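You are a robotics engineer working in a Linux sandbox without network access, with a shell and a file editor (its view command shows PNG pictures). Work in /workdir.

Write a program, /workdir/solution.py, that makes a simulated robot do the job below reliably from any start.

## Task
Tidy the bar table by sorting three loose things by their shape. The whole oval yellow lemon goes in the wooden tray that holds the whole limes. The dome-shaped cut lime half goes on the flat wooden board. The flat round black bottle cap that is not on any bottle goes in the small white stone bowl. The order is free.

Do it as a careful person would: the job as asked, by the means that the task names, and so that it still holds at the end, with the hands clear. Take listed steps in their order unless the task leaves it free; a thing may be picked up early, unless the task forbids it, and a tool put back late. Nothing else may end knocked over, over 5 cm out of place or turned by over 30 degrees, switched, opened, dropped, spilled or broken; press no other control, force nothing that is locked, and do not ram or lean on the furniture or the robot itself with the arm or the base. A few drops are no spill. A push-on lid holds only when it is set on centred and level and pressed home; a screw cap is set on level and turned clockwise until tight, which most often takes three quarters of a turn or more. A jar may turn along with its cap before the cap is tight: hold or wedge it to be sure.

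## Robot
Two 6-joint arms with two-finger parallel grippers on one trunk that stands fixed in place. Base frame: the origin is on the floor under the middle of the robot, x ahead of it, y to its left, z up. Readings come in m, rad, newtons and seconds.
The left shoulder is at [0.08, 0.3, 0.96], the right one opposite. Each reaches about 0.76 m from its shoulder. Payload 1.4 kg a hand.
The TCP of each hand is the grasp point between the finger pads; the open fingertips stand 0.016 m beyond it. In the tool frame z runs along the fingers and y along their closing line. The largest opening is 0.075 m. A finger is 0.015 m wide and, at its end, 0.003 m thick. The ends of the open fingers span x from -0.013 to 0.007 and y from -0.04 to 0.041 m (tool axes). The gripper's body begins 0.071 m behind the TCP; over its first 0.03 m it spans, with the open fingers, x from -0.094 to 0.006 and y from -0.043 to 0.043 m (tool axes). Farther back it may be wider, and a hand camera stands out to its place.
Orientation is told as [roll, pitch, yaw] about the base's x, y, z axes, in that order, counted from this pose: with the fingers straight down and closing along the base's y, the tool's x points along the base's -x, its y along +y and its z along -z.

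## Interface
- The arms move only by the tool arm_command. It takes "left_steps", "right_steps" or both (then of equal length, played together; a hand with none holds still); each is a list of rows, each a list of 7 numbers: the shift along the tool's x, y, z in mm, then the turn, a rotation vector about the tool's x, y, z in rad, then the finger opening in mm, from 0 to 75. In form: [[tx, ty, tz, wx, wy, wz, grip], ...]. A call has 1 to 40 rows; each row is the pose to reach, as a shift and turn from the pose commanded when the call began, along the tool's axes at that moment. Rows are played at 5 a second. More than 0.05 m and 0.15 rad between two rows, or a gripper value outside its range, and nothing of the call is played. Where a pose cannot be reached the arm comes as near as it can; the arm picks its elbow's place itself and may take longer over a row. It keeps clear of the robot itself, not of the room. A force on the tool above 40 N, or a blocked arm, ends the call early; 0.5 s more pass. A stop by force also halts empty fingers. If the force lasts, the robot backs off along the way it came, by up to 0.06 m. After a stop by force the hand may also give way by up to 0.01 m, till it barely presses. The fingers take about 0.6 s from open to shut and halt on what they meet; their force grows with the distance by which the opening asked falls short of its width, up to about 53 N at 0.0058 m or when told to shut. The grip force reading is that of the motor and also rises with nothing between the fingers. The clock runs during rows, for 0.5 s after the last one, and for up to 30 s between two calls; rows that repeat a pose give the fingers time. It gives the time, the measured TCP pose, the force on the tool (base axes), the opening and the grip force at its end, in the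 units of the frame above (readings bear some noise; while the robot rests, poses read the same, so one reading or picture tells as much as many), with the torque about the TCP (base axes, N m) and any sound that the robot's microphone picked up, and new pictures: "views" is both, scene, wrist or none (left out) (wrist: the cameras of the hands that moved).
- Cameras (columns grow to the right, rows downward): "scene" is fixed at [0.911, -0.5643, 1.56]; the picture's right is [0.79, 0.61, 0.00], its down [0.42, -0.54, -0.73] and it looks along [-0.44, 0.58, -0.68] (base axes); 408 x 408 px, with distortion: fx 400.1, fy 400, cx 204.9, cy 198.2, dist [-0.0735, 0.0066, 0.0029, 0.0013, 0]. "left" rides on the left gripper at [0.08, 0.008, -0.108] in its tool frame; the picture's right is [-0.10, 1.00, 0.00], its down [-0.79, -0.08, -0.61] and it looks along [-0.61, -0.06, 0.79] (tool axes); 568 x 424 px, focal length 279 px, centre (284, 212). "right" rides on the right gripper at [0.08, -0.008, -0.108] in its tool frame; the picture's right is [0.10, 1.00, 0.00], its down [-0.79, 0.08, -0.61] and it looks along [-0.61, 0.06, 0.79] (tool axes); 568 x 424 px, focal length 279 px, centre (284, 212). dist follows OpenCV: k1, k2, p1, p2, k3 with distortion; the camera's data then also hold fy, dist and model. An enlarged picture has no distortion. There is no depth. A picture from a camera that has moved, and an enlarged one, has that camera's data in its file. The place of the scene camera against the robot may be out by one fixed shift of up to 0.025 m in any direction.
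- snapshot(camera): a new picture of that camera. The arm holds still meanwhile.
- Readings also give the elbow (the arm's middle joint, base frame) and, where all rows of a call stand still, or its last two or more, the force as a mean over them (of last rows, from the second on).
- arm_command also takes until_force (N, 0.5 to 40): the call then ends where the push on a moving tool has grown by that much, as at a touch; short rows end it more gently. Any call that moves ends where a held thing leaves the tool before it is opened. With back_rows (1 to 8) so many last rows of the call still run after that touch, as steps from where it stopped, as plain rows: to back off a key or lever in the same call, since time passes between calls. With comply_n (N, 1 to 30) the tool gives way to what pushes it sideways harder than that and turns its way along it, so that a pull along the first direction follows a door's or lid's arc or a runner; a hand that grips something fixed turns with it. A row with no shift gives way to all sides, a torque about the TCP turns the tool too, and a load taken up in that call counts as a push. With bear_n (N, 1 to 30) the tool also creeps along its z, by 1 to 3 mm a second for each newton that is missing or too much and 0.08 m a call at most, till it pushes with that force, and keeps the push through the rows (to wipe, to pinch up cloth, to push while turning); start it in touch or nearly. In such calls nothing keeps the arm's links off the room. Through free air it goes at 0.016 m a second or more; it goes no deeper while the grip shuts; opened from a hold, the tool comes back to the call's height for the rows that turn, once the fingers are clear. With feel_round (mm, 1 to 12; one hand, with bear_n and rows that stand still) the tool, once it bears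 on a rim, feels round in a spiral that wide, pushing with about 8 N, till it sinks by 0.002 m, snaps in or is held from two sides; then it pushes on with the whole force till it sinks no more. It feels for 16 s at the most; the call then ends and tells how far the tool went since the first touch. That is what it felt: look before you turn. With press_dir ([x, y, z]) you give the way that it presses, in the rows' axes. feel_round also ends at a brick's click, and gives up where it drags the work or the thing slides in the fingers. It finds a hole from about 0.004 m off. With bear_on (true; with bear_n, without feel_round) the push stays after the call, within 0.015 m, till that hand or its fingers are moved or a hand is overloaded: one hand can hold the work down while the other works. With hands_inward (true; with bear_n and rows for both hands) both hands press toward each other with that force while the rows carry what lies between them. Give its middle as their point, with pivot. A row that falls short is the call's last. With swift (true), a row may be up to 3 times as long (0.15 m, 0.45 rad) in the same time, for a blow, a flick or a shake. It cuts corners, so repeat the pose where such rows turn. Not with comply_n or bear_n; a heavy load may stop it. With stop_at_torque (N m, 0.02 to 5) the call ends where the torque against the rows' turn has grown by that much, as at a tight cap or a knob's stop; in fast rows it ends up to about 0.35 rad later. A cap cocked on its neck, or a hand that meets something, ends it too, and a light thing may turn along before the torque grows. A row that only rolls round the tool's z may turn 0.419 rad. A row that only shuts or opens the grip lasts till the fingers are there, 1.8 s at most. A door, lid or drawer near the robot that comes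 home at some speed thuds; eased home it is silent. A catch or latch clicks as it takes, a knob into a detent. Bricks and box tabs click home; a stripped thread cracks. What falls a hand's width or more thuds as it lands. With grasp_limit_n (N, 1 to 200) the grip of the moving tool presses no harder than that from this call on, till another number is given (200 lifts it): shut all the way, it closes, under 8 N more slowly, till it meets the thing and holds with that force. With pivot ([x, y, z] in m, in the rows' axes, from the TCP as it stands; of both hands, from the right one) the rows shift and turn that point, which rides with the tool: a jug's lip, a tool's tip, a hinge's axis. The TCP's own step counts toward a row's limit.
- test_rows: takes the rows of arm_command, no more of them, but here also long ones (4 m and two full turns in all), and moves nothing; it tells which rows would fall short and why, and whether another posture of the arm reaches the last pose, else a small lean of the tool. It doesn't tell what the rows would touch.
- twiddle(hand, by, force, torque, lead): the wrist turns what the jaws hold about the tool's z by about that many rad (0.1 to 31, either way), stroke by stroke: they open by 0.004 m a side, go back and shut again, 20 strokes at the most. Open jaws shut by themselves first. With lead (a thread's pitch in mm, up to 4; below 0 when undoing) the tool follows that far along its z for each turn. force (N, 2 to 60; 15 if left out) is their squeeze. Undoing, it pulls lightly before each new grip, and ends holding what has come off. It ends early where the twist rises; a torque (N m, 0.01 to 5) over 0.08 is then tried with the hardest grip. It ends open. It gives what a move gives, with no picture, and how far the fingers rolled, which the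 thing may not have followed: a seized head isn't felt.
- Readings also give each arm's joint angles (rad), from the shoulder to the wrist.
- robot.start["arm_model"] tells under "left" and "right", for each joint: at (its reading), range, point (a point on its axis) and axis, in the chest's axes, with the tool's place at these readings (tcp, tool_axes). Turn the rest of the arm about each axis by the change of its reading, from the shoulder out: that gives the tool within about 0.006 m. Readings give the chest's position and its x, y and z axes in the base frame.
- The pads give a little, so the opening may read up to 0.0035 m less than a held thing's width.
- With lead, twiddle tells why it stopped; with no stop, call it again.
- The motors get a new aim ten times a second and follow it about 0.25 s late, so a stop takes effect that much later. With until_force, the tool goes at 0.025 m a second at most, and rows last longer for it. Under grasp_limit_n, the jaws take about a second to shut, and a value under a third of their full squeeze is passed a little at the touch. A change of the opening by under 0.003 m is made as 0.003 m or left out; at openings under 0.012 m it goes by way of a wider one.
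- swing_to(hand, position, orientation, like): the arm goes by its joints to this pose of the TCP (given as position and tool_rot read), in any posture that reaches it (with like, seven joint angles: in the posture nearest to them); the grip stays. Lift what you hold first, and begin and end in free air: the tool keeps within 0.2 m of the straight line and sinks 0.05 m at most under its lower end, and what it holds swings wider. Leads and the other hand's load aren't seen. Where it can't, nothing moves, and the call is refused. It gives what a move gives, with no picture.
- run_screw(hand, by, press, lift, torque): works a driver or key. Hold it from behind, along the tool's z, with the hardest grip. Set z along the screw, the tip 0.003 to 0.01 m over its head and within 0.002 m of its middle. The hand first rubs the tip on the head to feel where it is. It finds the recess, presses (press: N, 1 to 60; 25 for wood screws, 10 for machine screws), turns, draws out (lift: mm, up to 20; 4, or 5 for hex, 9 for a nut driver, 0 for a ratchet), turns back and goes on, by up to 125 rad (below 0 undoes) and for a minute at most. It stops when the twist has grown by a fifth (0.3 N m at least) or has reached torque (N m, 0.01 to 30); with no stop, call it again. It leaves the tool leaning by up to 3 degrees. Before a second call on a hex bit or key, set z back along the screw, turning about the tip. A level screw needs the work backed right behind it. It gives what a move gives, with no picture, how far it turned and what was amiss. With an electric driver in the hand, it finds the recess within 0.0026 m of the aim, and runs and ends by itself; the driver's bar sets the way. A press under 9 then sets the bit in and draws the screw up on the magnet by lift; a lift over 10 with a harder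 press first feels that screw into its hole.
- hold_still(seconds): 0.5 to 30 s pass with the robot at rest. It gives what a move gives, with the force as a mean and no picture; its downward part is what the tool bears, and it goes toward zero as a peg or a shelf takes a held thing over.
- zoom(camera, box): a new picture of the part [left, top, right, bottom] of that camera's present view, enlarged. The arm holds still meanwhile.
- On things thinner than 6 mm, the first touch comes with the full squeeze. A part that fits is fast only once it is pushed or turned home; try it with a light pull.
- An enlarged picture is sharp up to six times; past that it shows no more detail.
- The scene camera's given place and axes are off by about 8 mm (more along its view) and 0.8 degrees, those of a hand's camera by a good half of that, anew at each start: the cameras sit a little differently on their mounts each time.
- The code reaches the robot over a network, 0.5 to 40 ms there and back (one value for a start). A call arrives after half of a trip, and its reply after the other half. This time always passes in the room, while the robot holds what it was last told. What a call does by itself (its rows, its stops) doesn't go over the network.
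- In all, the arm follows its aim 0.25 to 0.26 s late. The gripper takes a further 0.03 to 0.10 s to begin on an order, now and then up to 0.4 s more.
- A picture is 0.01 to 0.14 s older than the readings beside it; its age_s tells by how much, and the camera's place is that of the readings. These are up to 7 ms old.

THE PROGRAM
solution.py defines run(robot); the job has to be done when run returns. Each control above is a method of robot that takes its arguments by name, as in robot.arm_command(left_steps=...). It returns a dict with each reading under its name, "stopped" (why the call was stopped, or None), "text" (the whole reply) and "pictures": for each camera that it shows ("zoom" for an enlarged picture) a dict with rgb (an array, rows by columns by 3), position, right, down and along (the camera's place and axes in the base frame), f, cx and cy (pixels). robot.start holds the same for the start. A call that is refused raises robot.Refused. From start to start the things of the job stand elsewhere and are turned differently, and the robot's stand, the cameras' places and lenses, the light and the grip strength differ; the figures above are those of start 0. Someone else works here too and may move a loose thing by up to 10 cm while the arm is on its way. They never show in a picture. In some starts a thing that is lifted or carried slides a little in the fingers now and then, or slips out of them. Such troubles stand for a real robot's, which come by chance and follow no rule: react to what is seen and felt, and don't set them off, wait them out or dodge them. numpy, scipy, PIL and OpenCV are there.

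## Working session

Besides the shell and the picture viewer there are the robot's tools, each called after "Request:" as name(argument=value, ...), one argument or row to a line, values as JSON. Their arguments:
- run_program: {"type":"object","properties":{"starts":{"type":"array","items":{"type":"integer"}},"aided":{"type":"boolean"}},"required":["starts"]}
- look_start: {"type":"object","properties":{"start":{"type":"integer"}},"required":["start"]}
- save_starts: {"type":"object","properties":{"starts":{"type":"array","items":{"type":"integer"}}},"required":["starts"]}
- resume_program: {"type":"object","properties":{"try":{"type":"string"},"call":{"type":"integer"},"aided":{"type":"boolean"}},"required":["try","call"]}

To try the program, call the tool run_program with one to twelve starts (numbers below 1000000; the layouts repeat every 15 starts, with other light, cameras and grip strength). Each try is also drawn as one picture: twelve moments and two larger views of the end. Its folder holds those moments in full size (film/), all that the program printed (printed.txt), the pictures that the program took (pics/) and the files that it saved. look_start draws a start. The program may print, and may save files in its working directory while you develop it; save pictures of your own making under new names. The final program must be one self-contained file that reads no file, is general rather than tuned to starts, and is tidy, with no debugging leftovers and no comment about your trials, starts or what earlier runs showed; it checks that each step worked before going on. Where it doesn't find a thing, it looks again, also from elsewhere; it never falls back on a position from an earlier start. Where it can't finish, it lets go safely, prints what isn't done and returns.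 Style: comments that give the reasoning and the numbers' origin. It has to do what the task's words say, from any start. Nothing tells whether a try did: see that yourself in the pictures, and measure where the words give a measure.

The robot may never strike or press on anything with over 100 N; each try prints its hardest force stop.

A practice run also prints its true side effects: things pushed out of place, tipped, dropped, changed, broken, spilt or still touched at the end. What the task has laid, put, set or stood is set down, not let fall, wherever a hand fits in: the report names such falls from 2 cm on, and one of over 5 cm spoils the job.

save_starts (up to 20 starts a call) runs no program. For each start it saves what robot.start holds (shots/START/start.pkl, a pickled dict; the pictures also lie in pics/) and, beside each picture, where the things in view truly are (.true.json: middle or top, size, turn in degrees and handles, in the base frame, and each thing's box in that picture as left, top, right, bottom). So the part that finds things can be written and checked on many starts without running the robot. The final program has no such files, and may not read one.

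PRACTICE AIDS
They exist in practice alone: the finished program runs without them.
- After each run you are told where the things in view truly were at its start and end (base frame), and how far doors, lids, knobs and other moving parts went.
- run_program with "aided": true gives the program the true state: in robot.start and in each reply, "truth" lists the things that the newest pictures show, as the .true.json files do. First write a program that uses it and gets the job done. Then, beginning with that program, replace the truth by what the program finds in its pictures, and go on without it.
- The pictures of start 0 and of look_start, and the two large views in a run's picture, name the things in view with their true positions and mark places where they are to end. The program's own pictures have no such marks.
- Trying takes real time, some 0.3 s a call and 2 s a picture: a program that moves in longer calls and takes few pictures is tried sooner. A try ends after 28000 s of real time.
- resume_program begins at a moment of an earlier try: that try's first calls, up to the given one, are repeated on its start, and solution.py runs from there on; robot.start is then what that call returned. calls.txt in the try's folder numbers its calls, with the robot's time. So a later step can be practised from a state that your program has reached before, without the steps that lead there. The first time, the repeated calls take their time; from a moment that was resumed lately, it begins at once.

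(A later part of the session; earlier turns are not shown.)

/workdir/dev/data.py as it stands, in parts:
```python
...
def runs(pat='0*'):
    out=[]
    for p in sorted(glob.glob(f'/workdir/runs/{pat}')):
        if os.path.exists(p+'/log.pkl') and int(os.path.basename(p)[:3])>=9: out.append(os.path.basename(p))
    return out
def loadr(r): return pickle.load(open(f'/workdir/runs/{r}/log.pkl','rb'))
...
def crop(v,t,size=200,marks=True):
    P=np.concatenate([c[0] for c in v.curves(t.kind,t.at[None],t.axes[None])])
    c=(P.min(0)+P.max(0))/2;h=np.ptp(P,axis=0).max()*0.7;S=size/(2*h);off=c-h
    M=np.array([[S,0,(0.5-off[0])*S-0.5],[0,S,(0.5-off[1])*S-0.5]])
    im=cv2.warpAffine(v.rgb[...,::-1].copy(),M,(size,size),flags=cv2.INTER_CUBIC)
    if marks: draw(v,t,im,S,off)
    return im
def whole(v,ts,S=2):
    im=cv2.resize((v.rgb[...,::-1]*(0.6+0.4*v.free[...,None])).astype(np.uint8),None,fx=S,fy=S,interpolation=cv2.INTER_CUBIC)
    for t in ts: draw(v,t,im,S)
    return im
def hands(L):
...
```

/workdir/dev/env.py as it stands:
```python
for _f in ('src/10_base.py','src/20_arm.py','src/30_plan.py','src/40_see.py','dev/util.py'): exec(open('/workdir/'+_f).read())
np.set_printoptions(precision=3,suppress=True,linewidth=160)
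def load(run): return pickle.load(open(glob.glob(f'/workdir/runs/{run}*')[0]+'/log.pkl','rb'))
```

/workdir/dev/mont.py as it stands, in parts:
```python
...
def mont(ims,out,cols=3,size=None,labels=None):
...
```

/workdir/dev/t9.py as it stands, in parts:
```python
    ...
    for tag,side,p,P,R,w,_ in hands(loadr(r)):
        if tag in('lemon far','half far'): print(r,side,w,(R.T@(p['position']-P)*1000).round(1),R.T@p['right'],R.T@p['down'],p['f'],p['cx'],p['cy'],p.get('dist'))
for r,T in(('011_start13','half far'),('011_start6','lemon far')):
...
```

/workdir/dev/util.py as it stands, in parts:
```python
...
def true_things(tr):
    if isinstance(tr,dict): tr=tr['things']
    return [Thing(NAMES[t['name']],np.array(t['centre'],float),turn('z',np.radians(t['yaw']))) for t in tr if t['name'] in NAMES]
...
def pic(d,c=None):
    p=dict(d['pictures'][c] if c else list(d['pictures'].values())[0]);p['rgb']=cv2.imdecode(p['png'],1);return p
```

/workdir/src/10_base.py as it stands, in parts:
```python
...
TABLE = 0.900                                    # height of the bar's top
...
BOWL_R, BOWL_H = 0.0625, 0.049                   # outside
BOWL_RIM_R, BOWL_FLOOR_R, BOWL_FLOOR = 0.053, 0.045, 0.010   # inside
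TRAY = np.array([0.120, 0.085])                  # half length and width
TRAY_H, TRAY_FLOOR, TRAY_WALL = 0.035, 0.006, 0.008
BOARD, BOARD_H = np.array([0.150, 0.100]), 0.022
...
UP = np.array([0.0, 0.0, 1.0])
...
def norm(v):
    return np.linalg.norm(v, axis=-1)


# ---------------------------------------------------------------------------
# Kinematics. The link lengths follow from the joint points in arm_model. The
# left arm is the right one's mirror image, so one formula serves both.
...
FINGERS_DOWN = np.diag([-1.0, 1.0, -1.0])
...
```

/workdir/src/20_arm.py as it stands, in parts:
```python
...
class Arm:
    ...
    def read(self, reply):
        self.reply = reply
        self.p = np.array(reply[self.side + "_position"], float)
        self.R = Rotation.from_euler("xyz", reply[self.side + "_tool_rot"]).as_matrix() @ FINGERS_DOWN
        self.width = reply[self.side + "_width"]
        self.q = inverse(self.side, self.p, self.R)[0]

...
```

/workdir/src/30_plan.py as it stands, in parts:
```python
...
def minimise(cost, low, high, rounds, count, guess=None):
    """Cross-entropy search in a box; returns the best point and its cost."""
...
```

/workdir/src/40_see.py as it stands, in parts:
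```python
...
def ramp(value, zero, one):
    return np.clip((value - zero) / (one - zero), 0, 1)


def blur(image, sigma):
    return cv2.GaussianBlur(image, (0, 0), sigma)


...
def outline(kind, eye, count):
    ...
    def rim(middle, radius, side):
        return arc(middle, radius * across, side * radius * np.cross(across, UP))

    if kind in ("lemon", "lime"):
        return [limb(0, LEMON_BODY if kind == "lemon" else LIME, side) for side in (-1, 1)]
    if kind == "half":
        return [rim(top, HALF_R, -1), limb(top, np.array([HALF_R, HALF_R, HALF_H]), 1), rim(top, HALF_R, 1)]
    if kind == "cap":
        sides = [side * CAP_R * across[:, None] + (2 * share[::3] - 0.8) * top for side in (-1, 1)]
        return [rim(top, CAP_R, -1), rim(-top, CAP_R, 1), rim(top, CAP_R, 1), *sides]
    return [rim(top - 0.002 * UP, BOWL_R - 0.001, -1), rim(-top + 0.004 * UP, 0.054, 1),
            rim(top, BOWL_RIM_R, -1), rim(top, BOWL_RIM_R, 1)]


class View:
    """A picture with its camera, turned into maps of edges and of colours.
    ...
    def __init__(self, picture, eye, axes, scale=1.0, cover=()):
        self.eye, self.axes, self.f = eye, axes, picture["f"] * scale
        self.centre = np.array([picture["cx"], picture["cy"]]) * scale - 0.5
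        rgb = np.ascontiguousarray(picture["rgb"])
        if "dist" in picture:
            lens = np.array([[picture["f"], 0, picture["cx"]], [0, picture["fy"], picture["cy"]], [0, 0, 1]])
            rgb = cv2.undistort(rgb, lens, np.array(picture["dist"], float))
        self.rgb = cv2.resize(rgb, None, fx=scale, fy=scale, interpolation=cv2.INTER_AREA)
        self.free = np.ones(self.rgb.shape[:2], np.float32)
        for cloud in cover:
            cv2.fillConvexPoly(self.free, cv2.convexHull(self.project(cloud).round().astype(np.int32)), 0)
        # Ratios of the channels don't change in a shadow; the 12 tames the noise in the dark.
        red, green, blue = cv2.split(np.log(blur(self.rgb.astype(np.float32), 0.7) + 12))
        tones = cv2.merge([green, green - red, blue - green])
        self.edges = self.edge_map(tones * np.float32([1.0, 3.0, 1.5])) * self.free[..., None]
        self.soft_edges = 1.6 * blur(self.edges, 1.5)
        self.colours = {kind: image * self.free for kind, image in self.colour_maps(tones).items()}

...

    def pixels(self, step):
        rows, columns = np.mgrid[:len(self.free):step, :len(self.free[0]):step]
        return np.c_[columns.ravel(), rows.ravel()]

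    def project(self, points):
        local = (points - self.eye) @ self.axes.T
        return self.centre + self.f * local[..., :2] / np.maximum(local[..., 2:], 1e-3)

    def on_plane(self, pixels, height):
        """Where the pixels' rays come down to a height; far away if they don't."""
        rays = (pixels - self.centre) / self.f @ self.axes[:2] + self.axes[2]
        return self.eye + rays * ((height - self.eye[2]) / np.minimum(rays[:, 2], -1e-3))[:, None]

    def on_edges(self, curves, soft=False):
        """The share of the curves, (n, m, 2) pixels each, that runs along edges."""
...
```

```bash
cd /workdir && python - <<'E'
s=open('src/40_see.py').read()
i=s.index('        # Ratios of the channels');j=s.index('    def pixels(')
s=s[:i]+'''        image = blur(self.rgb.astype(np.float32), 0.7) + 12      # the 12 tames the noise in the dark
        image /= self.wood(image)
        self.edges = self.edge_map(image) * self.free[..., None]
        self.soft_edges = 1.6 * blur(self.edges, 1.5)
        self.colours = {kind: suits * self.free for kind, suits in self.colour_maps(image).items()}

    def wood(self, image):
        """The table's colour; counting from it takes out the camera's cast."""
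        x, y, _ = self.on_plane(self.pixels(4), TABLE).T
        some = image[::4, ::4].reshape(-1, 3)
        orange = some[:, 1] < 0.9 * some[:, 0]
        table = orange & (x > 0.42) & (x < 1.0) & (abs(y) < 0.6) & (self.free[::4, ::4].ravel() > 0)
        return np.median(some[table] if table.sum() > 50 else some, axis=0)

    @staticmethod
    def edge_map(image):
        """Edges as vectors at twice their normal's angle, about 1 long on any clear edge."""
        red, green, blue = cv2.split(image)
        tones = cv2.merge([green, 3.0 * (green - red), 1.5 * (blue - green)])
        dx, dy = (cv2.Sobel(tones, cv2.CV_32F, i, 1 - i, scale=1 / 8) for i in (1, 0))
        xx, yy, xy = (dx * dx).sum(-1), (dy * dy).sum(-1), (dx * dy).sum(-1)
        # Each edge is measured against its surroundings, and against the wood's grain.
        level = 2.0 * blur(xx + yy, 2.5) + (0.03 * blur(green, 2.5))**2
        return cv2.merge([(xx - yy) / level, 2 * xy / level])

    @staticmethod
    def colour_maps(image):
        """For each kind, how well each pixel's colour suits it, from 0 to 1.

        The channels' ratios don't change in a shadow. Wood, stone and the cap
        lie on one line from orange to grey; fruit has less blue than that.
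        """
        red, light, blue = cv2.split(np.log(image))
        green, blue = light - red, blue - light
        fruit = ramp(1.1 * green - blue, 0.10, 0.25)
        lime = fruit * ramp(green - 0.3 * blue, 0.42, 0.52) * ramp(green, 0.22, 0.32)
        grey = ramp(green, 0.08, 0.18) * (1 - fruit)
        glare = ramp(green, 0.14, 0.22) * ramp(light, 0.15, 0.3)
        return {"lemon": np.maximum(fruit * (1 - lime), glare), "lime": lime, "bowl": grey,
                "half": np.maximum(fruit * ramp(green - 0.1 * blue, 0.14, 0.24) * (1 - 0.7 * lime), glare),
                "cap": np.maximum(grey, ramp(-light, 0.7, 1.1) * (1 - fruit))}

'''+s[j:]
s=s.replace('''    return [rim(top - 0.002 * UP, BOWL_R - 0.001, -1), rim(-top + 0.004 * UP, 0.054, 1),
            rim(top, BOWL_RIM_R, -1), rim(top, BOWL_RIM_R, 1)]''','''    belly = rim(0.009 * UP - top, 0.055, 1)     # where the bowl's side curves under
    return [rim(top, BOWL_R, -1), belly, rim(top, BOWL_RIM_R, -1), rim(top, BOWL_RIM_R, 1)]''')
open('src/40_see.py','w').write(s)
s=open('src/10_base.py').read()
s=s.replace("0.035, 0.006, 0.008","0.034, 0.006, 0.006").replace("= 0.053, 0.045","= 0.0535, 0.045")
open('src/10_base.py','w').write(s)
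E
python dev/cal1.py >/dev/null; python dev/cal2.py
cat > dev/cal3.py <<'E'
exec(open('/workdir/dev/data.py').read())
# finger outline + camera mount errors
SC=float(sys.argv[1])
C=[]
for r in runs():
    L=loadr(r);st=L[0][3]
    for side in('left','right'):
        H=[h for h in hands(L) if h[1]==side and h[5]>0.0735 and h[0].split()[1] in('far','near')]
        if not H: continue
        p=pic(st,side);R=Rotation.from_euler('xyz',st[side+'_tool_rot']).as_matrix()@FINGERS_DOWN
        eye=R.T@(p['position']-np.array(st[side+'_position']));ax=np.array([p[k] for k in('right','down','along')])@R
        Vs=[View(h[2],h[3]+h[4]@eye,ax@h[4].T,SC) for h in H]
        for v in Vs: v.eye,v.axes=eye,ax
        C.append((r,side,Vs,H[0][5]))
print(C[0][2][0].eye,C[1][2][0].eye,C[2][2][0].eye)
def fingers(m,w):
    # m: (n,k)
    z=np.linspace(0,1,12)[:,None];n=len(m);o=np.ones(n)
    P=lambda x,y,zz:np.stack([x*o,(w/2+y)*o,zz*o],-1)[:,None]
    segs=[(P(m[:,0],0,.012),P(m[:,1],0,-.030)),(P(.007,m[:,2],.016),P(.007,m[:,3],-.004)),(P(.007,m[:,4],-.008),P(.007,m[:,5],-.040))]
    return [(a+z*(b-a))*[1,s,1] for a,b in segs for s in(-1,1)]
def sc(c,m,x,soft): return np.mean([v.on_edges([v.project(f-x[:,None]) for f in fingers(m,c[3])],soft) for v in c[2]],0)
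m=np.array([-.008,-.039,.003,.0075,.0095,.022]);X=[np.zeros(3)]*len(C);s=np.full(3,.012)
for it in range(7):
    for i,c in enumerate(C):
        x,_=minimise(lambda x:-sc(c,m[None],x,True),-s,s,6,200);X[i],_=minimise(lambda x:-sc(c,m[None],x,False),x-s/4,x+s/4,8,60,guess=x)
    X=np.array(X);mean=X.mean(0);print(it,mean*1000,X.std(0)*1000,m*1000)
    d=np.array([.004,.004,.002,.002,.002,.002]);Xc=X-mean
    m,c=minimise(lambda m:-np.mean([sc(c,m,x[None],it<3) for c,x in zip(C,Xc)],0),m-d,m+d,12,60,guess=m)
print(m*1000,c)
for c,x in zip(C,X):
    one=[]
    for v in c[2][:2]:
        cc=(0,0,[v],c[3]);y,_=minimise(lambda x:-sc(cc,m[None],x,True),-s,s,6,200);y,q=minimise(lambda x:-sc(cc,m[None],x,False),y-s/4,y+s/4,8,60,guess=y);one.append(f'{norm(y-x)*1000:.1f} ({-q:.2f})')
    print(c[0][4:],c[1],(x*1000).round(1),*one)
pickle.dump({(c[0],c[1]):x for c,x in zip(C,X)},open('dev/mounts.pkl','wb'))
E
time python dev/cal3.py 0.5
```

```text
bowl far [(62.5, 49.0, 1.13), (54.0, 48.5, 0.94), (65.0, 38.0, 0.43)]
bowl near [(53.5, 47.5, 0.88), (63.0, 48.0, 0.72), (59.0, 53.0, 0.44), (66.0, 38.0, 0.3)]
bowl ring [(63.0, 48.0, 0.92), (54.0, 48.5, 0.9), (59.5, 53.5, 0.61), (58.5, 41.5, 0.46)]
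bowl base [(58.5, 18.5, 0.83), (54.0, 8.5, 0.78), (40.5, 19.5, 0.31), (47.0, 19.5, 0.29)]
bowl floor [(40.5, 16.5, 0.26), (43.0, 13.0, 0.25)]
cap top [(18.0, 13.0, 1.04)]
half top [(29.0, 26.0, 1.17)]
tray near top [(-2.0, 32.0, 0.67), (-6.5, 31.5, 0.58), (-0.5, 38.5, 0.51)]
tray far top [(-4.0, 31.5, 0.76), (0.0, 32.5, 0.38)]
tray all top [(-3.0, 30.0, 0.68), (-5.5, 33.5, 0.6), (-1.0, 34.0, 0.47)]
tray foot [(-2.5, -1.0, 0.4), (0.0, 6.5, 0.38), (-8.5, 7.5, 0.26), (-9.0, 5.0, 0.25)]
board near top [(-1.0, 20.5, 0.79), (3.5, 19.5, 0.25), (3.0, 16.0, 0.25)]
board far top [(0.0, 21.5, 1.05)]
board all top [(-0.5, 22.0, 0.91)]
board foot [(0.5, 4.5, 0.42), (-5.5, -1.0, 0.37), (-4.0, 5.5, 0.34), (-3.5, 7.5, 0.34)]
tray floor [(-9.5, 12.5, 0.29), (-4.5, 5.0, 0.29)]
[ 0.08   0.008 -0.107] [ 0.08  -0.007 -0.109] [ 0.079  0.008 -0.107]
0 [ 1.464 -1.202  4.68 ] [4.275 1.966 4.919] [ -8.  -39.    3.    7.5   9.5  22. ]
1 [ 0.904 -1.185  1.681] [4.295 1.94  5.285] [ -7.276 -36.784   2.897   6.591   7.521  20.   ]
2 [ 0.264 -1.165 -0.698] [4.29  1.938 5.353] [ -6.744 -34.925   2.148   5.424   5.521  18.477]
3 [ 0.131 -1.171 -0.468] [4.311 1.935 5.389] [ -7.271 -35.009   2.21    5.443   5.318  18.481]
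4 [ 1.57  -1.177 -2.143] [4.403 1.969 5.555] [ -4.988 -31.811   3.144   6.362   6.075  19.617]
5 [ 1.729 -1.163 -2.54 ] [4.361 1.942 5.494] [ -4.95  -30.726   2.425   6.275   6.009  19.833]
6 [ 1.801 -1.172 -2.785] [4.35  1.955 5.494] [ -4.253 -31.226   2.921   6.398   5.909  19.798]
[ -4.375 -31.282   2.745   6.411   5.873  19.767] -0.5047854816866207
start4 left [1.6 0.7 0.3] 1.6 (1.05) 2.1 (1.01)
start4 right [ 6.1 -1.9 -7.6] 0.2 (0.91) 0.1 (0.99)
start1 left [ 2.1 -0.2 -5.3] 2.1 (0.96) 0.2 (0.95)
start1 right [-3.   1.3  3. ] 0.1 (1.08) 1.1 (1.11)
start10 left [ 6.5 -1.4 -3.1] 0.3 (0.92) 0.3 (0.95)
start10 right [ 9.5 -4.1 -9.5] 0.1 (0.93) 0.8 (1.02)
start11 left [ 9.3 -0.7 -0.8] 1.6 (0.91) 0.3 (0.99)
start11 right [-7.5 -3.2  5. ] 0.1 (0.91) 1.0 (0.95)
start12 left [-6.6 -2.7  2.3] 0.2 (1.04) 0.4 (1.06)
start12 right [ 2.4  0.2 -7.7] 0.8 (0.97) 0.2 (0.96)
start13 left [-0.4  0.6 -8.5] 0.9 (1.01) 0.4 (1.02)
start13 right [ 5.5 -1.2 -7.5] 0.1 (0.90) 0.4 (0.89)
start14 left [-0.6 -2.8  2.3] 1.0 (0.90) 0.2 (0.95)
start14 right [-3.1 -4.2  9.9] 0.9 (0.99) 0.7 (0.86)
start2 left [ 5.4 -5.8 -5.8] 1.6 (1.10) 1.7 (1.09)
start2 right [-0.6 -1.4  2.7] 0.0 (0.78) 3.1 (0.76)
start3 left [ 3.8  0.6 -4.9] 0.3 (0.92) 1.7 (1.08)
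start3 right [ 4.9  0.2 -3.1] 0.1 (0.95) 0.8 (1.02)
start5 left [ 5.5 -0.1 -6.8] 0.1 (1.08) 0.1 (1.09)
start5 right [-0.4  2.9 10.2] 0.5 (1.08) 0.6 (1.04)
start6 left [-3.1  2.  -2.9] 1.5 (0.89) 0.9 (0.94)
start6 right [-2.2 -2.  -3.7] 0.5 (0.89) 0.2 (0.93)
start7 left [  6.7  -1.  -11. ] 1.8 (1.07) 0.2 (1.14)
start7 right [-1.1 -1.9 -3.1] 0.5 (1.00) 0.4 (1.06)
start8 left [ 5.2 -2.5 -9.6] 0.1 (1.03) 0.0 (1.11)
start8 right [ 3.3 -0.1 -0.7] 1.5 (1.05) 0.2 (1.03)
start9 left [-0.9 -1.  -5.2] 0.2 (0.98) 0.3 (1.07)
start9 right [ 1.8 -3.2 -6.9] 0.2 (1.02) 0.1 (1.07)
real	0m16.854s
user	0m16.828s
sys	0m0.212s
```

```bash
cd /workdir && python - <<'E'
s=open('dev/cal3.py').read()
s=s.replace("Xc=X-mean","Xc=X-mean*[1,0,1]*(it<4)").replace("P(.007,m[:,2],.016),P(.007,m[:,3],-.004)),(P(.007,m[:,4],-.008),P(.007,m[:,5],-.040))","P(m[:,6],m[:,2],.016),P(m[:,6],m[:,3],-.002)),(P(m[:,6],m[:,4],-.006),P(m[:,6],m[:,5],-.038))")
s=s.replace("m=np.array([-.008,-.039,.003,.0075,.0095,.022])","m=np.array([-.0079,-.0349,.0032,.0064,.006,.02,.0052])").replace("[.004,.004,.002,.002,.002,.002]","[.002,.002,.001,.001,.001,.001,.001]").replace("it<3)","False)")
s=s[:s.index("for c,x in zip(C,X):\n")]+'''
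ims=[]
for c,x in list(zip(C,X))[::4]:
    v=c[2][0];S=3/SC;im=cv2.resize((255*(v.rgb[...,::-1]/255.)**.6).astype(np.uint8),None,fx=S,fy=S,interpolation=cv2.INTER_CUBIC)
    for f in fingers(m[None],c[3]):
        for p in (v.project(f-x)[0,1:-1]+.5)*S-.5: cv2.circle(im,tuple(np.round(p).astype(int)),2,(255,0,255),-1)
    for sg in(-1,1):
        u=(v.project(np.array([.007,sg*(c[3]/2+.001),.016])-x)+.5)*S-.5;cv2.circle(im,tuple(np.round(u).astype(int)),3,(0,255,0),-1)
        a=int(u[0]);b=int(u[1]);ims.append(im[b-40:b+220,a-130:a+130])
mont(ims,'dev/v.png',7)
pickle.dump({(c[0],c[1]):x for c,x in zip(C,X)},open('dev/mounts.pkl','wb'))
'''
open('dev/cal3.py','w').write(s)
E
python dev/cal3.py 0.5
```

```text
[ 0.08   0.008 -0.107] [ 0.08  -0.007 -0.109] [ 0.079  0.008 -0.107]
0 [-0.068 -1.151 -0.269] [4.371 1.949 5.469] [ -7.9 -34.9   3.2   6.4   6.   20.    5.2]
1 [-0.002 -1.17   0.173] [4.365 1.955 5.388] [ -8.077 -35.617   3.456   6.519   6.308  19.462   5.51 ]
2 [-0.085 -1.177  0.259] [4.342 1.959 5.408] [ -8.01  -36.15    3.624   6.606   6.435  19.552   5.362]
3 [-0.094 -1.184  0.215] [4.338 1.95  5.347] [ -8.137 -36.101   3.77    6.681   6.618  19.733   5.209]
4 [-0.119 -1.181  0.409] [4.325 1.956 5.329] [ -8.103 -36.142   3.845   6.769   6.715  19.881   5.121]
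5 [-0.196 -1.185  0.679] [4.329 1.952 5.424] [ -8.482 -36.3     3.83    6.768   6.693  19.917   5.122]
6 [-0.196 -1.186  0.697] [4.316 1.948 5.414] [ -8.775 -36.216   3.785   6.759   6.722  19.942   5.121]
[ -8.775 -36.216   3.785   6.759   6.722  19.942   5.121] -0.9659303822729024
```

View /workdir/dev/v.png

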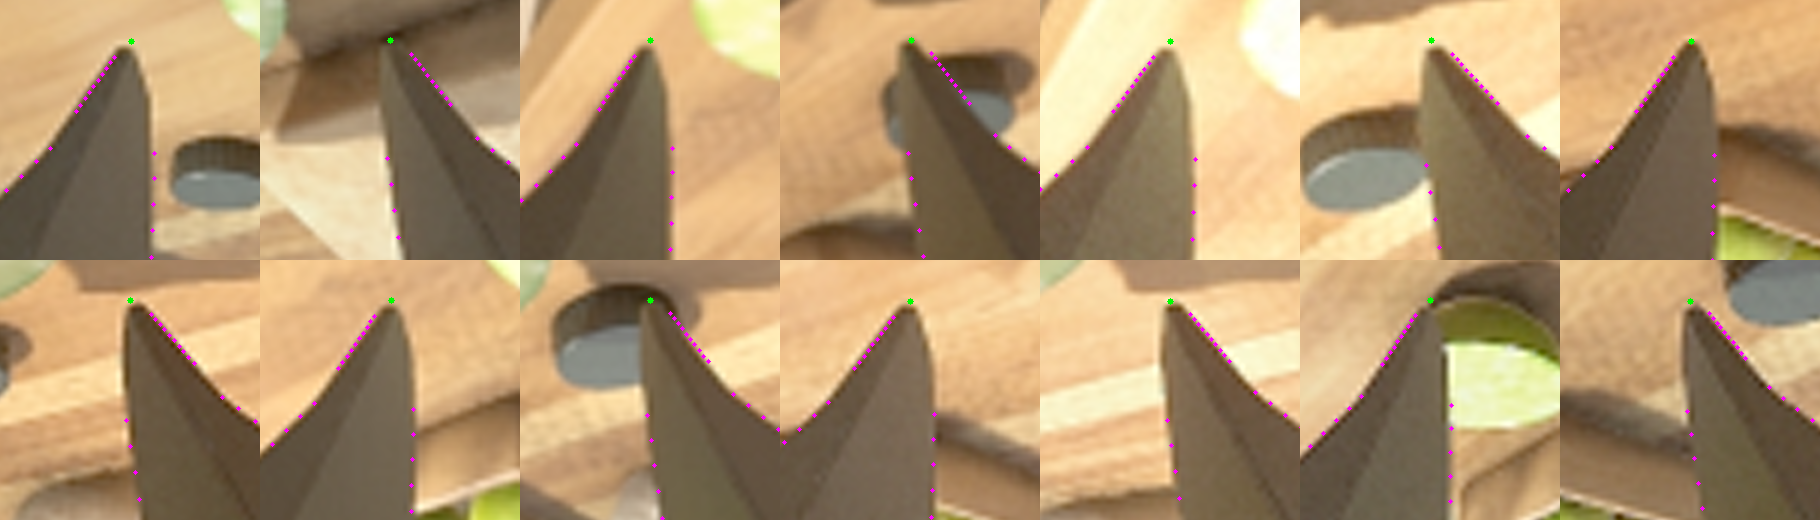

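```bash
cd /workdir && cat > dev/t13.py <<'E'
exec(open('/workdir/dev/data.py').read())
SC=float(sys.argv[1])
M=pickle.load(open('dev/mounts.pkl','rb'));E={};ims=[];lab=[]
for r in runs():
    L=loadr(r);st=L[0][3];out=[]
    for tag,side,p,P,R,w,T in hands(L):
        k,stage=tag.split()
        if stage not in('far','near','at','look') or tag=='half look': continue
        p0=pic(st,side);R0=Rotation.from_euler('xyz',st[side+'_tool_rot']).as_matrix()@FINGERS_DOWN
        eye=R0.T@(p0['position']-np.array(st[side+'_position']))+M[r,side];ax=np.array([p0[k] for k in('right','down','along')])@R0
        v=View(p,P+R@eye,ax@R.T,SC)
        if stage=='look':
            S=[t for t in T if t.kind=='bowl'] if k=='cap' else [t for t in true_things(st['truth']) if t.kind=='lime']
            G=v.fit(S,.025,.025,[.12,.12,.1*(k!='cap')])
        else:
            S=[t for t in T if t.kind==k]
            if not S or norm(S[0].at-P)>.075: continue
            G=v.fit(S,.018,.018,[0,0,.2] if k=='lemon' else [.15,.15,0])
        Q=S[0].axes@G[0].axes.T if k!='lemon' or stage=='look' else np.eye(3)
        e=(S[0].at+Q@(P-G[0].at)-P)*1000;tw=np.degrees(Rotation.from_matrix(Q).as_rotvec())
        E.setdefault(tag,[]).append(np.r_[e,tw,np.mean([g.score for g in G]),(G[0].at-S[0].at)@(S[0].at-v.eye)/norm(S[0].at-v.eye)*1000])
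        if stage in('near','look'): out.append(f"{k[0]}{stage[0]}{side[0].upper()} {e.round().astype(int)}{tw.round().astype(int)}".replace('  ',' ').replace('[ ','['))
        if tag in('half far','half at','cap far','cap at','lemon look','cap look'): ims.append(crop(v,G[0],160) if tag!='lemon look' else cv2.resize(whole(v,G,1/SC)[:300,134:434],(160,160)));lab.append(f'{G[0].score:.2f}')
    if out and SC==.5: print(r[9:],*out)
for t,e in E.items(): print(t,np.mean(e,0).round(1),np.std(e,0).round(1))
for k in('lemon','half','cap'):
    n=len(E[k+' near']);print(k,len(E[k+' far']),n,len(E[k+' at']))
    if len(E[k+' far'])==n: print(' far-near',np.std(np.array(E[k+' far'])-E[k+' near'],0).round(1))
    if len(E[k+' at'])==n: print(' at-near',np.std(np.array(E[k+' at'])-E[k+' near'],0).round(1))
mont(ims,'dev/v.png',12,labels=lab)
E
python dev/t13.py 1.0; python dev/t13.py 0.5
```

```text
lemon far [ 0.1  0.3 -0.7  0.   0.   0.   0.9 -1.5] [2.7 4.1 3.1 0.  0.  0.  0.1 2.6]
lemon near [-1.1  0.  -0.   0.   0.   0.   0.8 -0.1] [2.5 3.6 3.  0.  0.  0.  0.1 2.9]
lemon at [-0.9  0.1  0.8  0.   0.   0.   0.8  0.3] [2.1 2.7 2.8 0.  0.  0.  0.1 1.8]
lemon look [-3.5  0.5  1.3  1.1 -1.1  0.1  0.7  1.2] [1.2 1.8 3.3 2.4 1.5 2.2 0.  1.8]
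half far [-0.5  2.9 -0.8  1.1  0.2  0.   1.   1.7] [2.6 4.3 4.5 1.9 1.4 0.  0.1 1.7]
half near [-1.   2.8 -0.2  1.1  0.8  0.   0.9  2.6] [3.  6.  3.9 1.9 3.3 0.  0.1 2.4]
half at [-1.   3.6 -0.2  0.9  0.8  0.   0.9  2.9] [2.8 6.2 4.1 2.  3.  0.  0.1 2.8]
cap near [-2.8  1.4 -0.4 -0.1 -1.   0.   0.9  2.3] [1.9 2.6 4.5 2.1 1.2 0.  0.1 1.7]
cap at [-2.3  1.1 -0.5  0.1 -0.6 -0.   0.9  1.8] [2.  3.3 4.5 1.7 1.4 0.  0.1 1.6]
cap far [-5.7  4.5  2.4 -0.1  0.7 -0.   1.   7.9] [1.9 4.6 4.7 1.9 1.5 0.  0.1 2.6]
cap look [-1.9  1.5  1.7  0.2  0.4 -0.   0.8  2.1] [2.  3.  4.4 2.  0.8 0.  0.1 2.7]
lemon 14 14 14
 far-near [2.  1.7 1.5 0.  0.  0.  0.1 2.5]
 at-near [1.1 1.3 2.4 0.  0.  0.  0.  2.2]
half 14 14 14
 far-near [1.  2.  1.4 0.7 2.5 0.  0.1 1.9]
 at-near [1.2 1.  0.6 0.5 0.5 0.  0.  0.8]
cap 6 14 14
 at-near [0.7 1.7 0.4 0.7 0.4 0.  0.  0.8]
4 lnR [4 4 -2][0 0 0] llR [-4 3 4][-3 -2 3] hnL [-1 4 -1][1 1 0] cnL [-1 3 -5][0 1 0]
1 lnR [0 -1 2][0 0 0] llR [-3 0 1][-1 -1 2] hnL [-2 3 1][2 1 0] cnL [-2 1 -3][2 -1 0] clL [-1 -1 0][2 1 0]
10 lnR [1 3 3][0 0 0] llR [-6 0 5][2 -3 0] hnL [9 17 -4][2 12 0] cnR [10 11 -1][4 -3 0] clR [-5 3 11][1 0 0]
11 lnR [-3 -4 4][0 0 0] llR [-3 0 0][4 0 -1] hnL [-6 -2 5][-1 0 0] cnL [-7 1 4][-3 -1 0] clL [-4 1 6][-2 1 0]
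12 lnR [0 2 4][0 0 0] llR [-2 2 2][1 -1 1] hnL [0 8 -7][6 -1 0] cnR [6 3 -3][2 -3 0] clR [-11 13 11][-3 0 0]
13 lnR [-5 2 -4][0 0 0] llR [-4 1 4][5 0 -4] hnL [-2 0 1][1 0 0] cnL [-1 4 -3][1 -1 0] clL [-2 1 1][1 1 0]
14 lnR [-3 -9 -3][0 0 0] llR [-4 -1 -9][1 3 -3] hnL [-5 -5 6][-2 -1 0] cnL [-6 -2 6][-2 -3 0]
2 lnR [0 5 -3][0 0 0] llR [-2 2 5][1 -1 0] hnL [-1 7 -4][3 2 0] cnL [-2 8 -8][1 2 0]
3 lnR [-2 -1 3][0 0 0] llR [-3 2 1][-2 -1 2] hnL [-1 3 1][2 1 0] cnL [-4 2 -1][1 0 0] clL [-2 1 1][1 2 0]
5 lnR [-4 -3 0][0 0 0] llR [-2 0 1][-2 0 4] hnL [-4 -1 4][-1 -1 0] cnR [-1 -1 -1][-3 -1 0] clR [-2 7 3][-4 0 0]
6 lnR [1 4 4][0 0 0] llR [-5 3 4][-1 -2 1] hnL [-3 -4 7][-1 -3 0] cnL [-5 -2 7][-2 -4 0]
7 lnR [-1 2 -3][0 0 0] llR [-4 2 3][2 -2 -3] hnL [-2 2 -1][1 2 0] cnL [-1 5 -5][1 1 0] clL [0 1 -4][1 3 0]
8 lnR [0 1 -2][0 0 0] llR [-4 -3 3][3 0 0] hnL [-1 8 -9][-3 -2 0] cnR [-6 -2 1][2 0 0] clR [-4 3 5][2 1 0]
9 lnR [-2 0 1][0 0 0] llR [-4 0 1][1 0 1] hnL [-1 2 -2][2 2 0] cnR [-2 1 -2][0 -1 0]
lemon far [-0.4  0.1  0.3  0.   0.   0.   1.  -0.3] [2.6 4.1 3.6 0.  0.  0.  0.  3.1]
lemon near [-0.8  0.2  0.2  0.   0.   0.   0.9 -0. ] [2.2 3.6 3.  0.  0.  0.  0.1 2.7]
lemon at [-1.  -0.2  1.1  0.   0.   0.   0.9  0.8] [2.1 2.7 3.  0.  0.  0.  0.1 1.9]
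lemon look [-3.4  0.8  1.9  0.9 -0.8  0.2  0.7  2.1] [1.1 1.5 3.4 2.3 1.4 2.2 0.  1.6]
half far [-0.6  3.  -0.1  1.3  0.7  0.   1.   2.5] [2.8 4.3 4.8 1.9 1.5 0.  0.  2.2]
half near [-1.4  2.9 -0.1  1.   1.  -0.   0.9  3.1] [3.3 5.5 4.5 2.2 3.4 0.  0.1 1.6]
half at [-1.5  3.9 -0.1  0.9  1.1  0.   0.9  3.5] [3.  6.  4.2 2.  3.2 0.  0.1 2.5]
cap near [-1.6  2.3 -0.8  0.2 -1.2  0.   0.9  0.7] [4.5 3.7 4.2 1.9 1.6 0.  0.1 5.6]
cap at [-1.7  1.2 -0.6  0.3 -0.6 -0.   0.9  1.1] [2.2 3.4 4.5 1.9 1.4 0.  0.  2.1]
cap far [-6.   4.6  2.6  0.5  0.5  0.   0.9  8.2] [1.7 4.6 4.8 2.1 1.5 0.  0.1 2.9]
cap look [-3.4  3.2  3.7 -0.2  0.9  0.   0.8  5.1] [3.  3.9 4.8 2.2 0.9 0.  0.  3.5]
lemon 14 14 14
 far-near [1.  1.5 2.7 0.  0.  0.  0.1 2.8]
 at-near [1.  1.4 4.1 0.  0.  0.  0.  4.1]
half 14 14 14
 far-near [1.2 1.7 1.5 1.3 2.5 0.  0.1 1.4]
 at-near [1.1 1.  1.3 1.7 1.  0.  0.1 1.3]
cap 6 14 14
 at-near [3.7 1.8 1.5 0.9 0.5 0.  0.  4.5]
```

```bash
cd /workdir && cat > dev/t14.py <<'E'
exec(open('/workdir/dev/data.py').read())
seen=set()
for p in sorted(glob.glob('runs/*/log.pkl')):
    try: L=pickle.load(open(p,'rb'))
    except Exception as e: continue
    for i,e in enumerate(L):
        if len(e)!=4: break
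        n,tag,kw,d=e
        for k in d:
            if k not in seen:
                seen.add(k);print(p[5:16],i,n,tag,repr(k),str(d[k])[:100] if k not in('pictures','truth','arm_model') else '')
E
python dev/t14.py | cut -c1-230; grep -l SHORT runs/*/*.txt; cat dev/e4.py; cat runs/008*/printed.txt | head -30 | cut -c1-250
```

```text
005_start0/ 0 start  'stopped' None
005_start0/ 0 start  't' 0.0
005_start0/ 0 start  'left_position' [0.399, 0.3017, 0.8854]
005_start0/ 0 start  'left_tool_rot' [0.003, -0.009, -0.003]
005_start0/ 0 start  'left_force' [0.1, 0.6, 1.2]
005_start0/ 0 start  'left_moment' [0.0, -0.03, -0.02]
005_start0/ 0 start  'left_width' 0.0749
005_start0/ 0 start  'left_gripper_force' 0.2
005_start0/ 0 start  'left_joint angles' [-0.002, 0.464, 0.0, 1.627, 1.04, 1.574, -0.005]
005_start0/ 0 start  'left_elbow' [0.198, 0.3, 1.196]
005_start0/ 0 start  'right_position' [0.3981, -0.302, 0.8844]
005_start0/ 0 start  'right_tool_rot' [0.002, -0.004, -0.002]
005_start0/ 0 start  'right_force' [-0.4, -0.2, -0.3]
005_start0/ 0 start  'right_moment' [0.02, -0.02, 0.0]
005_start0/ 0 start  'right_width' 0.0749
005_start0/ 0 start  'right_gripper_force' 0.1
005_start0/ 0 start  'right_joint angles' [-0.005, 0.468, 0.0, 1.628, 1.042, 1.569, -0.005]
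005_start0/ 0 start  'right_elbow' [0.199, -0.3011, 1.196]
005_start0/ 0 start  'chest position' [0.0, 0.0001, 0.9599]
005_start0/ 0 start  'chest axes' [[1.0, 0.0, 0.0], [0.0, 1.0, 0.0], [0.0, 0.0, 1.0]]
005_start0/ 0 start  'truth' 
005_start0/ 0 start  'arm_model' 
005_start0/ 0 start  'pictures' 
005_start0/ 1 arm_command  "left joints allow a turn about the tool's z of" [2.094, -2.094]
005_start0/ 3 arm_command  "right joints allow a turn about the tool's z of" [2.094, -2.094]
005_start0/ 5 zoom survey '1.84 times; it has an f, cx and cy of its own' 
005_start0/ 6 zoom survey '1.85 times; it has an f, cx and cy of its own' 
005_start0/ 8 zoom survey '1.86 times; it has an f, cx and cy of its own' 
005_start0/ 9 snapshot survey 'taken' 
005_start0/ 21 arm_command lemon at 'left_mean force' [1.48, 2.2, 1.31]
005_start0/ 21 arm_command lemon at 'right_mean force' [1.38, -0.06, 0.17]
005_start0/ 65 arm_command half down 'left hand out of reach, approached as far as the arm can' row 1 (row 1: the arm can't take that pose from this posture; short by 0.0 m and 0.052 rad)
011_start10 8 zoom survey '1.87 times; it has an f, cx and cy of its own' 
011_start10 10 zoom survey '1.88 times; it has an f, cx and cy of its own' 
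011_start11 7 zoom survey '1.83 times; it has an f, cx and cy of its own' 
011_start12 7 zoom survey '1.82 times; it has an f, cx and cy of its own' 
011_start14 71 arm_command cap lifted 'stopped in row 10 (left hand)' the held thing left the tool; the commanded pose is now the measured one
011_start6/ 70 arm_command cap lifted 'heard' thud
011_start6/ 70 arm_command cap lifted 'stopped in row 14 (left hand)' the held thing left the tool; the commanded pose is now the measured one
runs/006_start0/printed.txt
def run(robot):
    np.set_printoptions(precision=3,suppress=True,linewidth=170)
    a=Arm(robot,'left')
    a.line(a.p+[-0.01,0,0.11],a.R,0.03)
    for base in (np.array([0.1,.65,.9,1.0,np.pi/2,0]),np.array([0.4,1.0,.7,.35,np.pi/2,0]),np.array([0.4,1.05,.52,.35,np.pi/2,0])):
        a.follow([base],0.03);a.sync();c0=a.command.copy();p0=a.p.copy();print('base',a.p)
        for n,g in ((1,75),(4,75),(10,75),(1,40)):
            out=[];qs=[]
            for i in range(8):
                a.send([c0]*n,75 if i%2 else g);out.append((a.p-p0)[2]*1000);qs.append('%d/%d/%d'%tuple(np.round((a.q-c0)[1:4]*1000)))
            print(n,g,'dz',np.round(out,1),' '.join(qs))
sync [ 0.    -0.001  0.001  0.     0.003  0.002] 4.6
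base [0.579 0.248 1.012]
1 75 dz [-0.1 -0.1 -0.1 -0.2 -0.2 -0.2 -0.2 -0.2] -1/2/0 -1/2/0 -1/2/0 -2/3/-1 -2/3/-1 -2/3/-1 -1/2/-1 -1/2/-1
4 75 dz [-0.3 -0.3 -0.4 -0.4 -0.4 -0.5 -0.5 -0.5] 1/-2/3 1/-2/3 1/-1/2 1/-1/2 1/-1/2 0/1/2 0/1/2 0/1/2
10 75 dz [-0.6 -0.7 -0.7 -0.8 -0.8 -0.8 -0.9 -0.9] 0/1/1 0/2/0 -1/3/0 -1/3/0 -1/3/0 -1/3/0 -2/5/-1 -2/5/-1
1 40 dz [ 0.1  0.2  2.  -0.6 -0.7 -0.7 -0.7 -0.7] -2/1/3 -1/0/4 -2/-5/5 -1/3/-2 -2/5/-3 -2/6/-4 -2/5/-3 -2/5/-3
sync [ 0.     0.003 -0.008  0.006  0.003  0.001] 52.1
base [0.691 0.034 0.982]
1 75 dz [-0.1 -0.1 -0.2 -0.2 -0.2 -0.3 -0.3 -0.4] 3/-7/6 3/-7/6 2/-5/5 2/-5/5 2/-5/5 4/-8/7 4/-8/7 4/-7/7
4 75 dz [-0.4 -0.5 -0.5 -0.3 -0.3 -0.4 -0.4 -0.5] 4/-7/7 3/-5/5 3/-5/5 4/-7/7 4/-7/7 3/-7/6 3/-5/6 3/-5/5
10 75 dz [-0.6 -0.6 -0.7 -0.8 -0.8 -1.  -1.  -1.1] 2/-4/5 2/-4/5 2/-2/3 4/-9/9 5/-9/9 4/-7/8 3/-6/7 3/-5/7
1 40 dz [ 1.8 -1.2 -3.  -4.  -3.4 -2.3 -2.8 -4.8] -1/-6/8 4/-6/7 5/-2/1 5/2/-3 4/1/2 4/-2/3 4/0/1 5/3/1
sync [-0.001  0.01   0.005 -0.003  0.    -0.001] 98.3
base [0.711 0.026 1.029]
1 75 dz [-0.3 -0.3 -0.3 -0.3 -0.3 -0.3 -0.3 -0.3] 13/-2/3 13/-2/3 12/0/2 12/0/2 12/0/2 12/0/2 12/0/2 12/0/2
4 75 dz [-0.3 -0.3 -0.1  0.1  0.3  0.5  0.8  0.9] 11/3/1 11/3/1 7/9/-2 5/14/-7 6/12/-5 6/10/-4 13/-4/3 13/-5/4
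10 75 dz [1.3 1.4 1.7 1.9 2.5 2.8 3.  2.9] 10/2/-1 6/9/-5 3/15/-10 3/13/-8 7/3/-3 9/-2/1 8/1/-2 8/1/-2
1 40 dz [3.1 3.  3.1 3.1 3.1 3.2 3.2 3.2] 10/-4/1 8/0/-1 10/-4/1 9/-2/0 9/-2/0 9/-3/1 9/-3/1 9/-3/1
```

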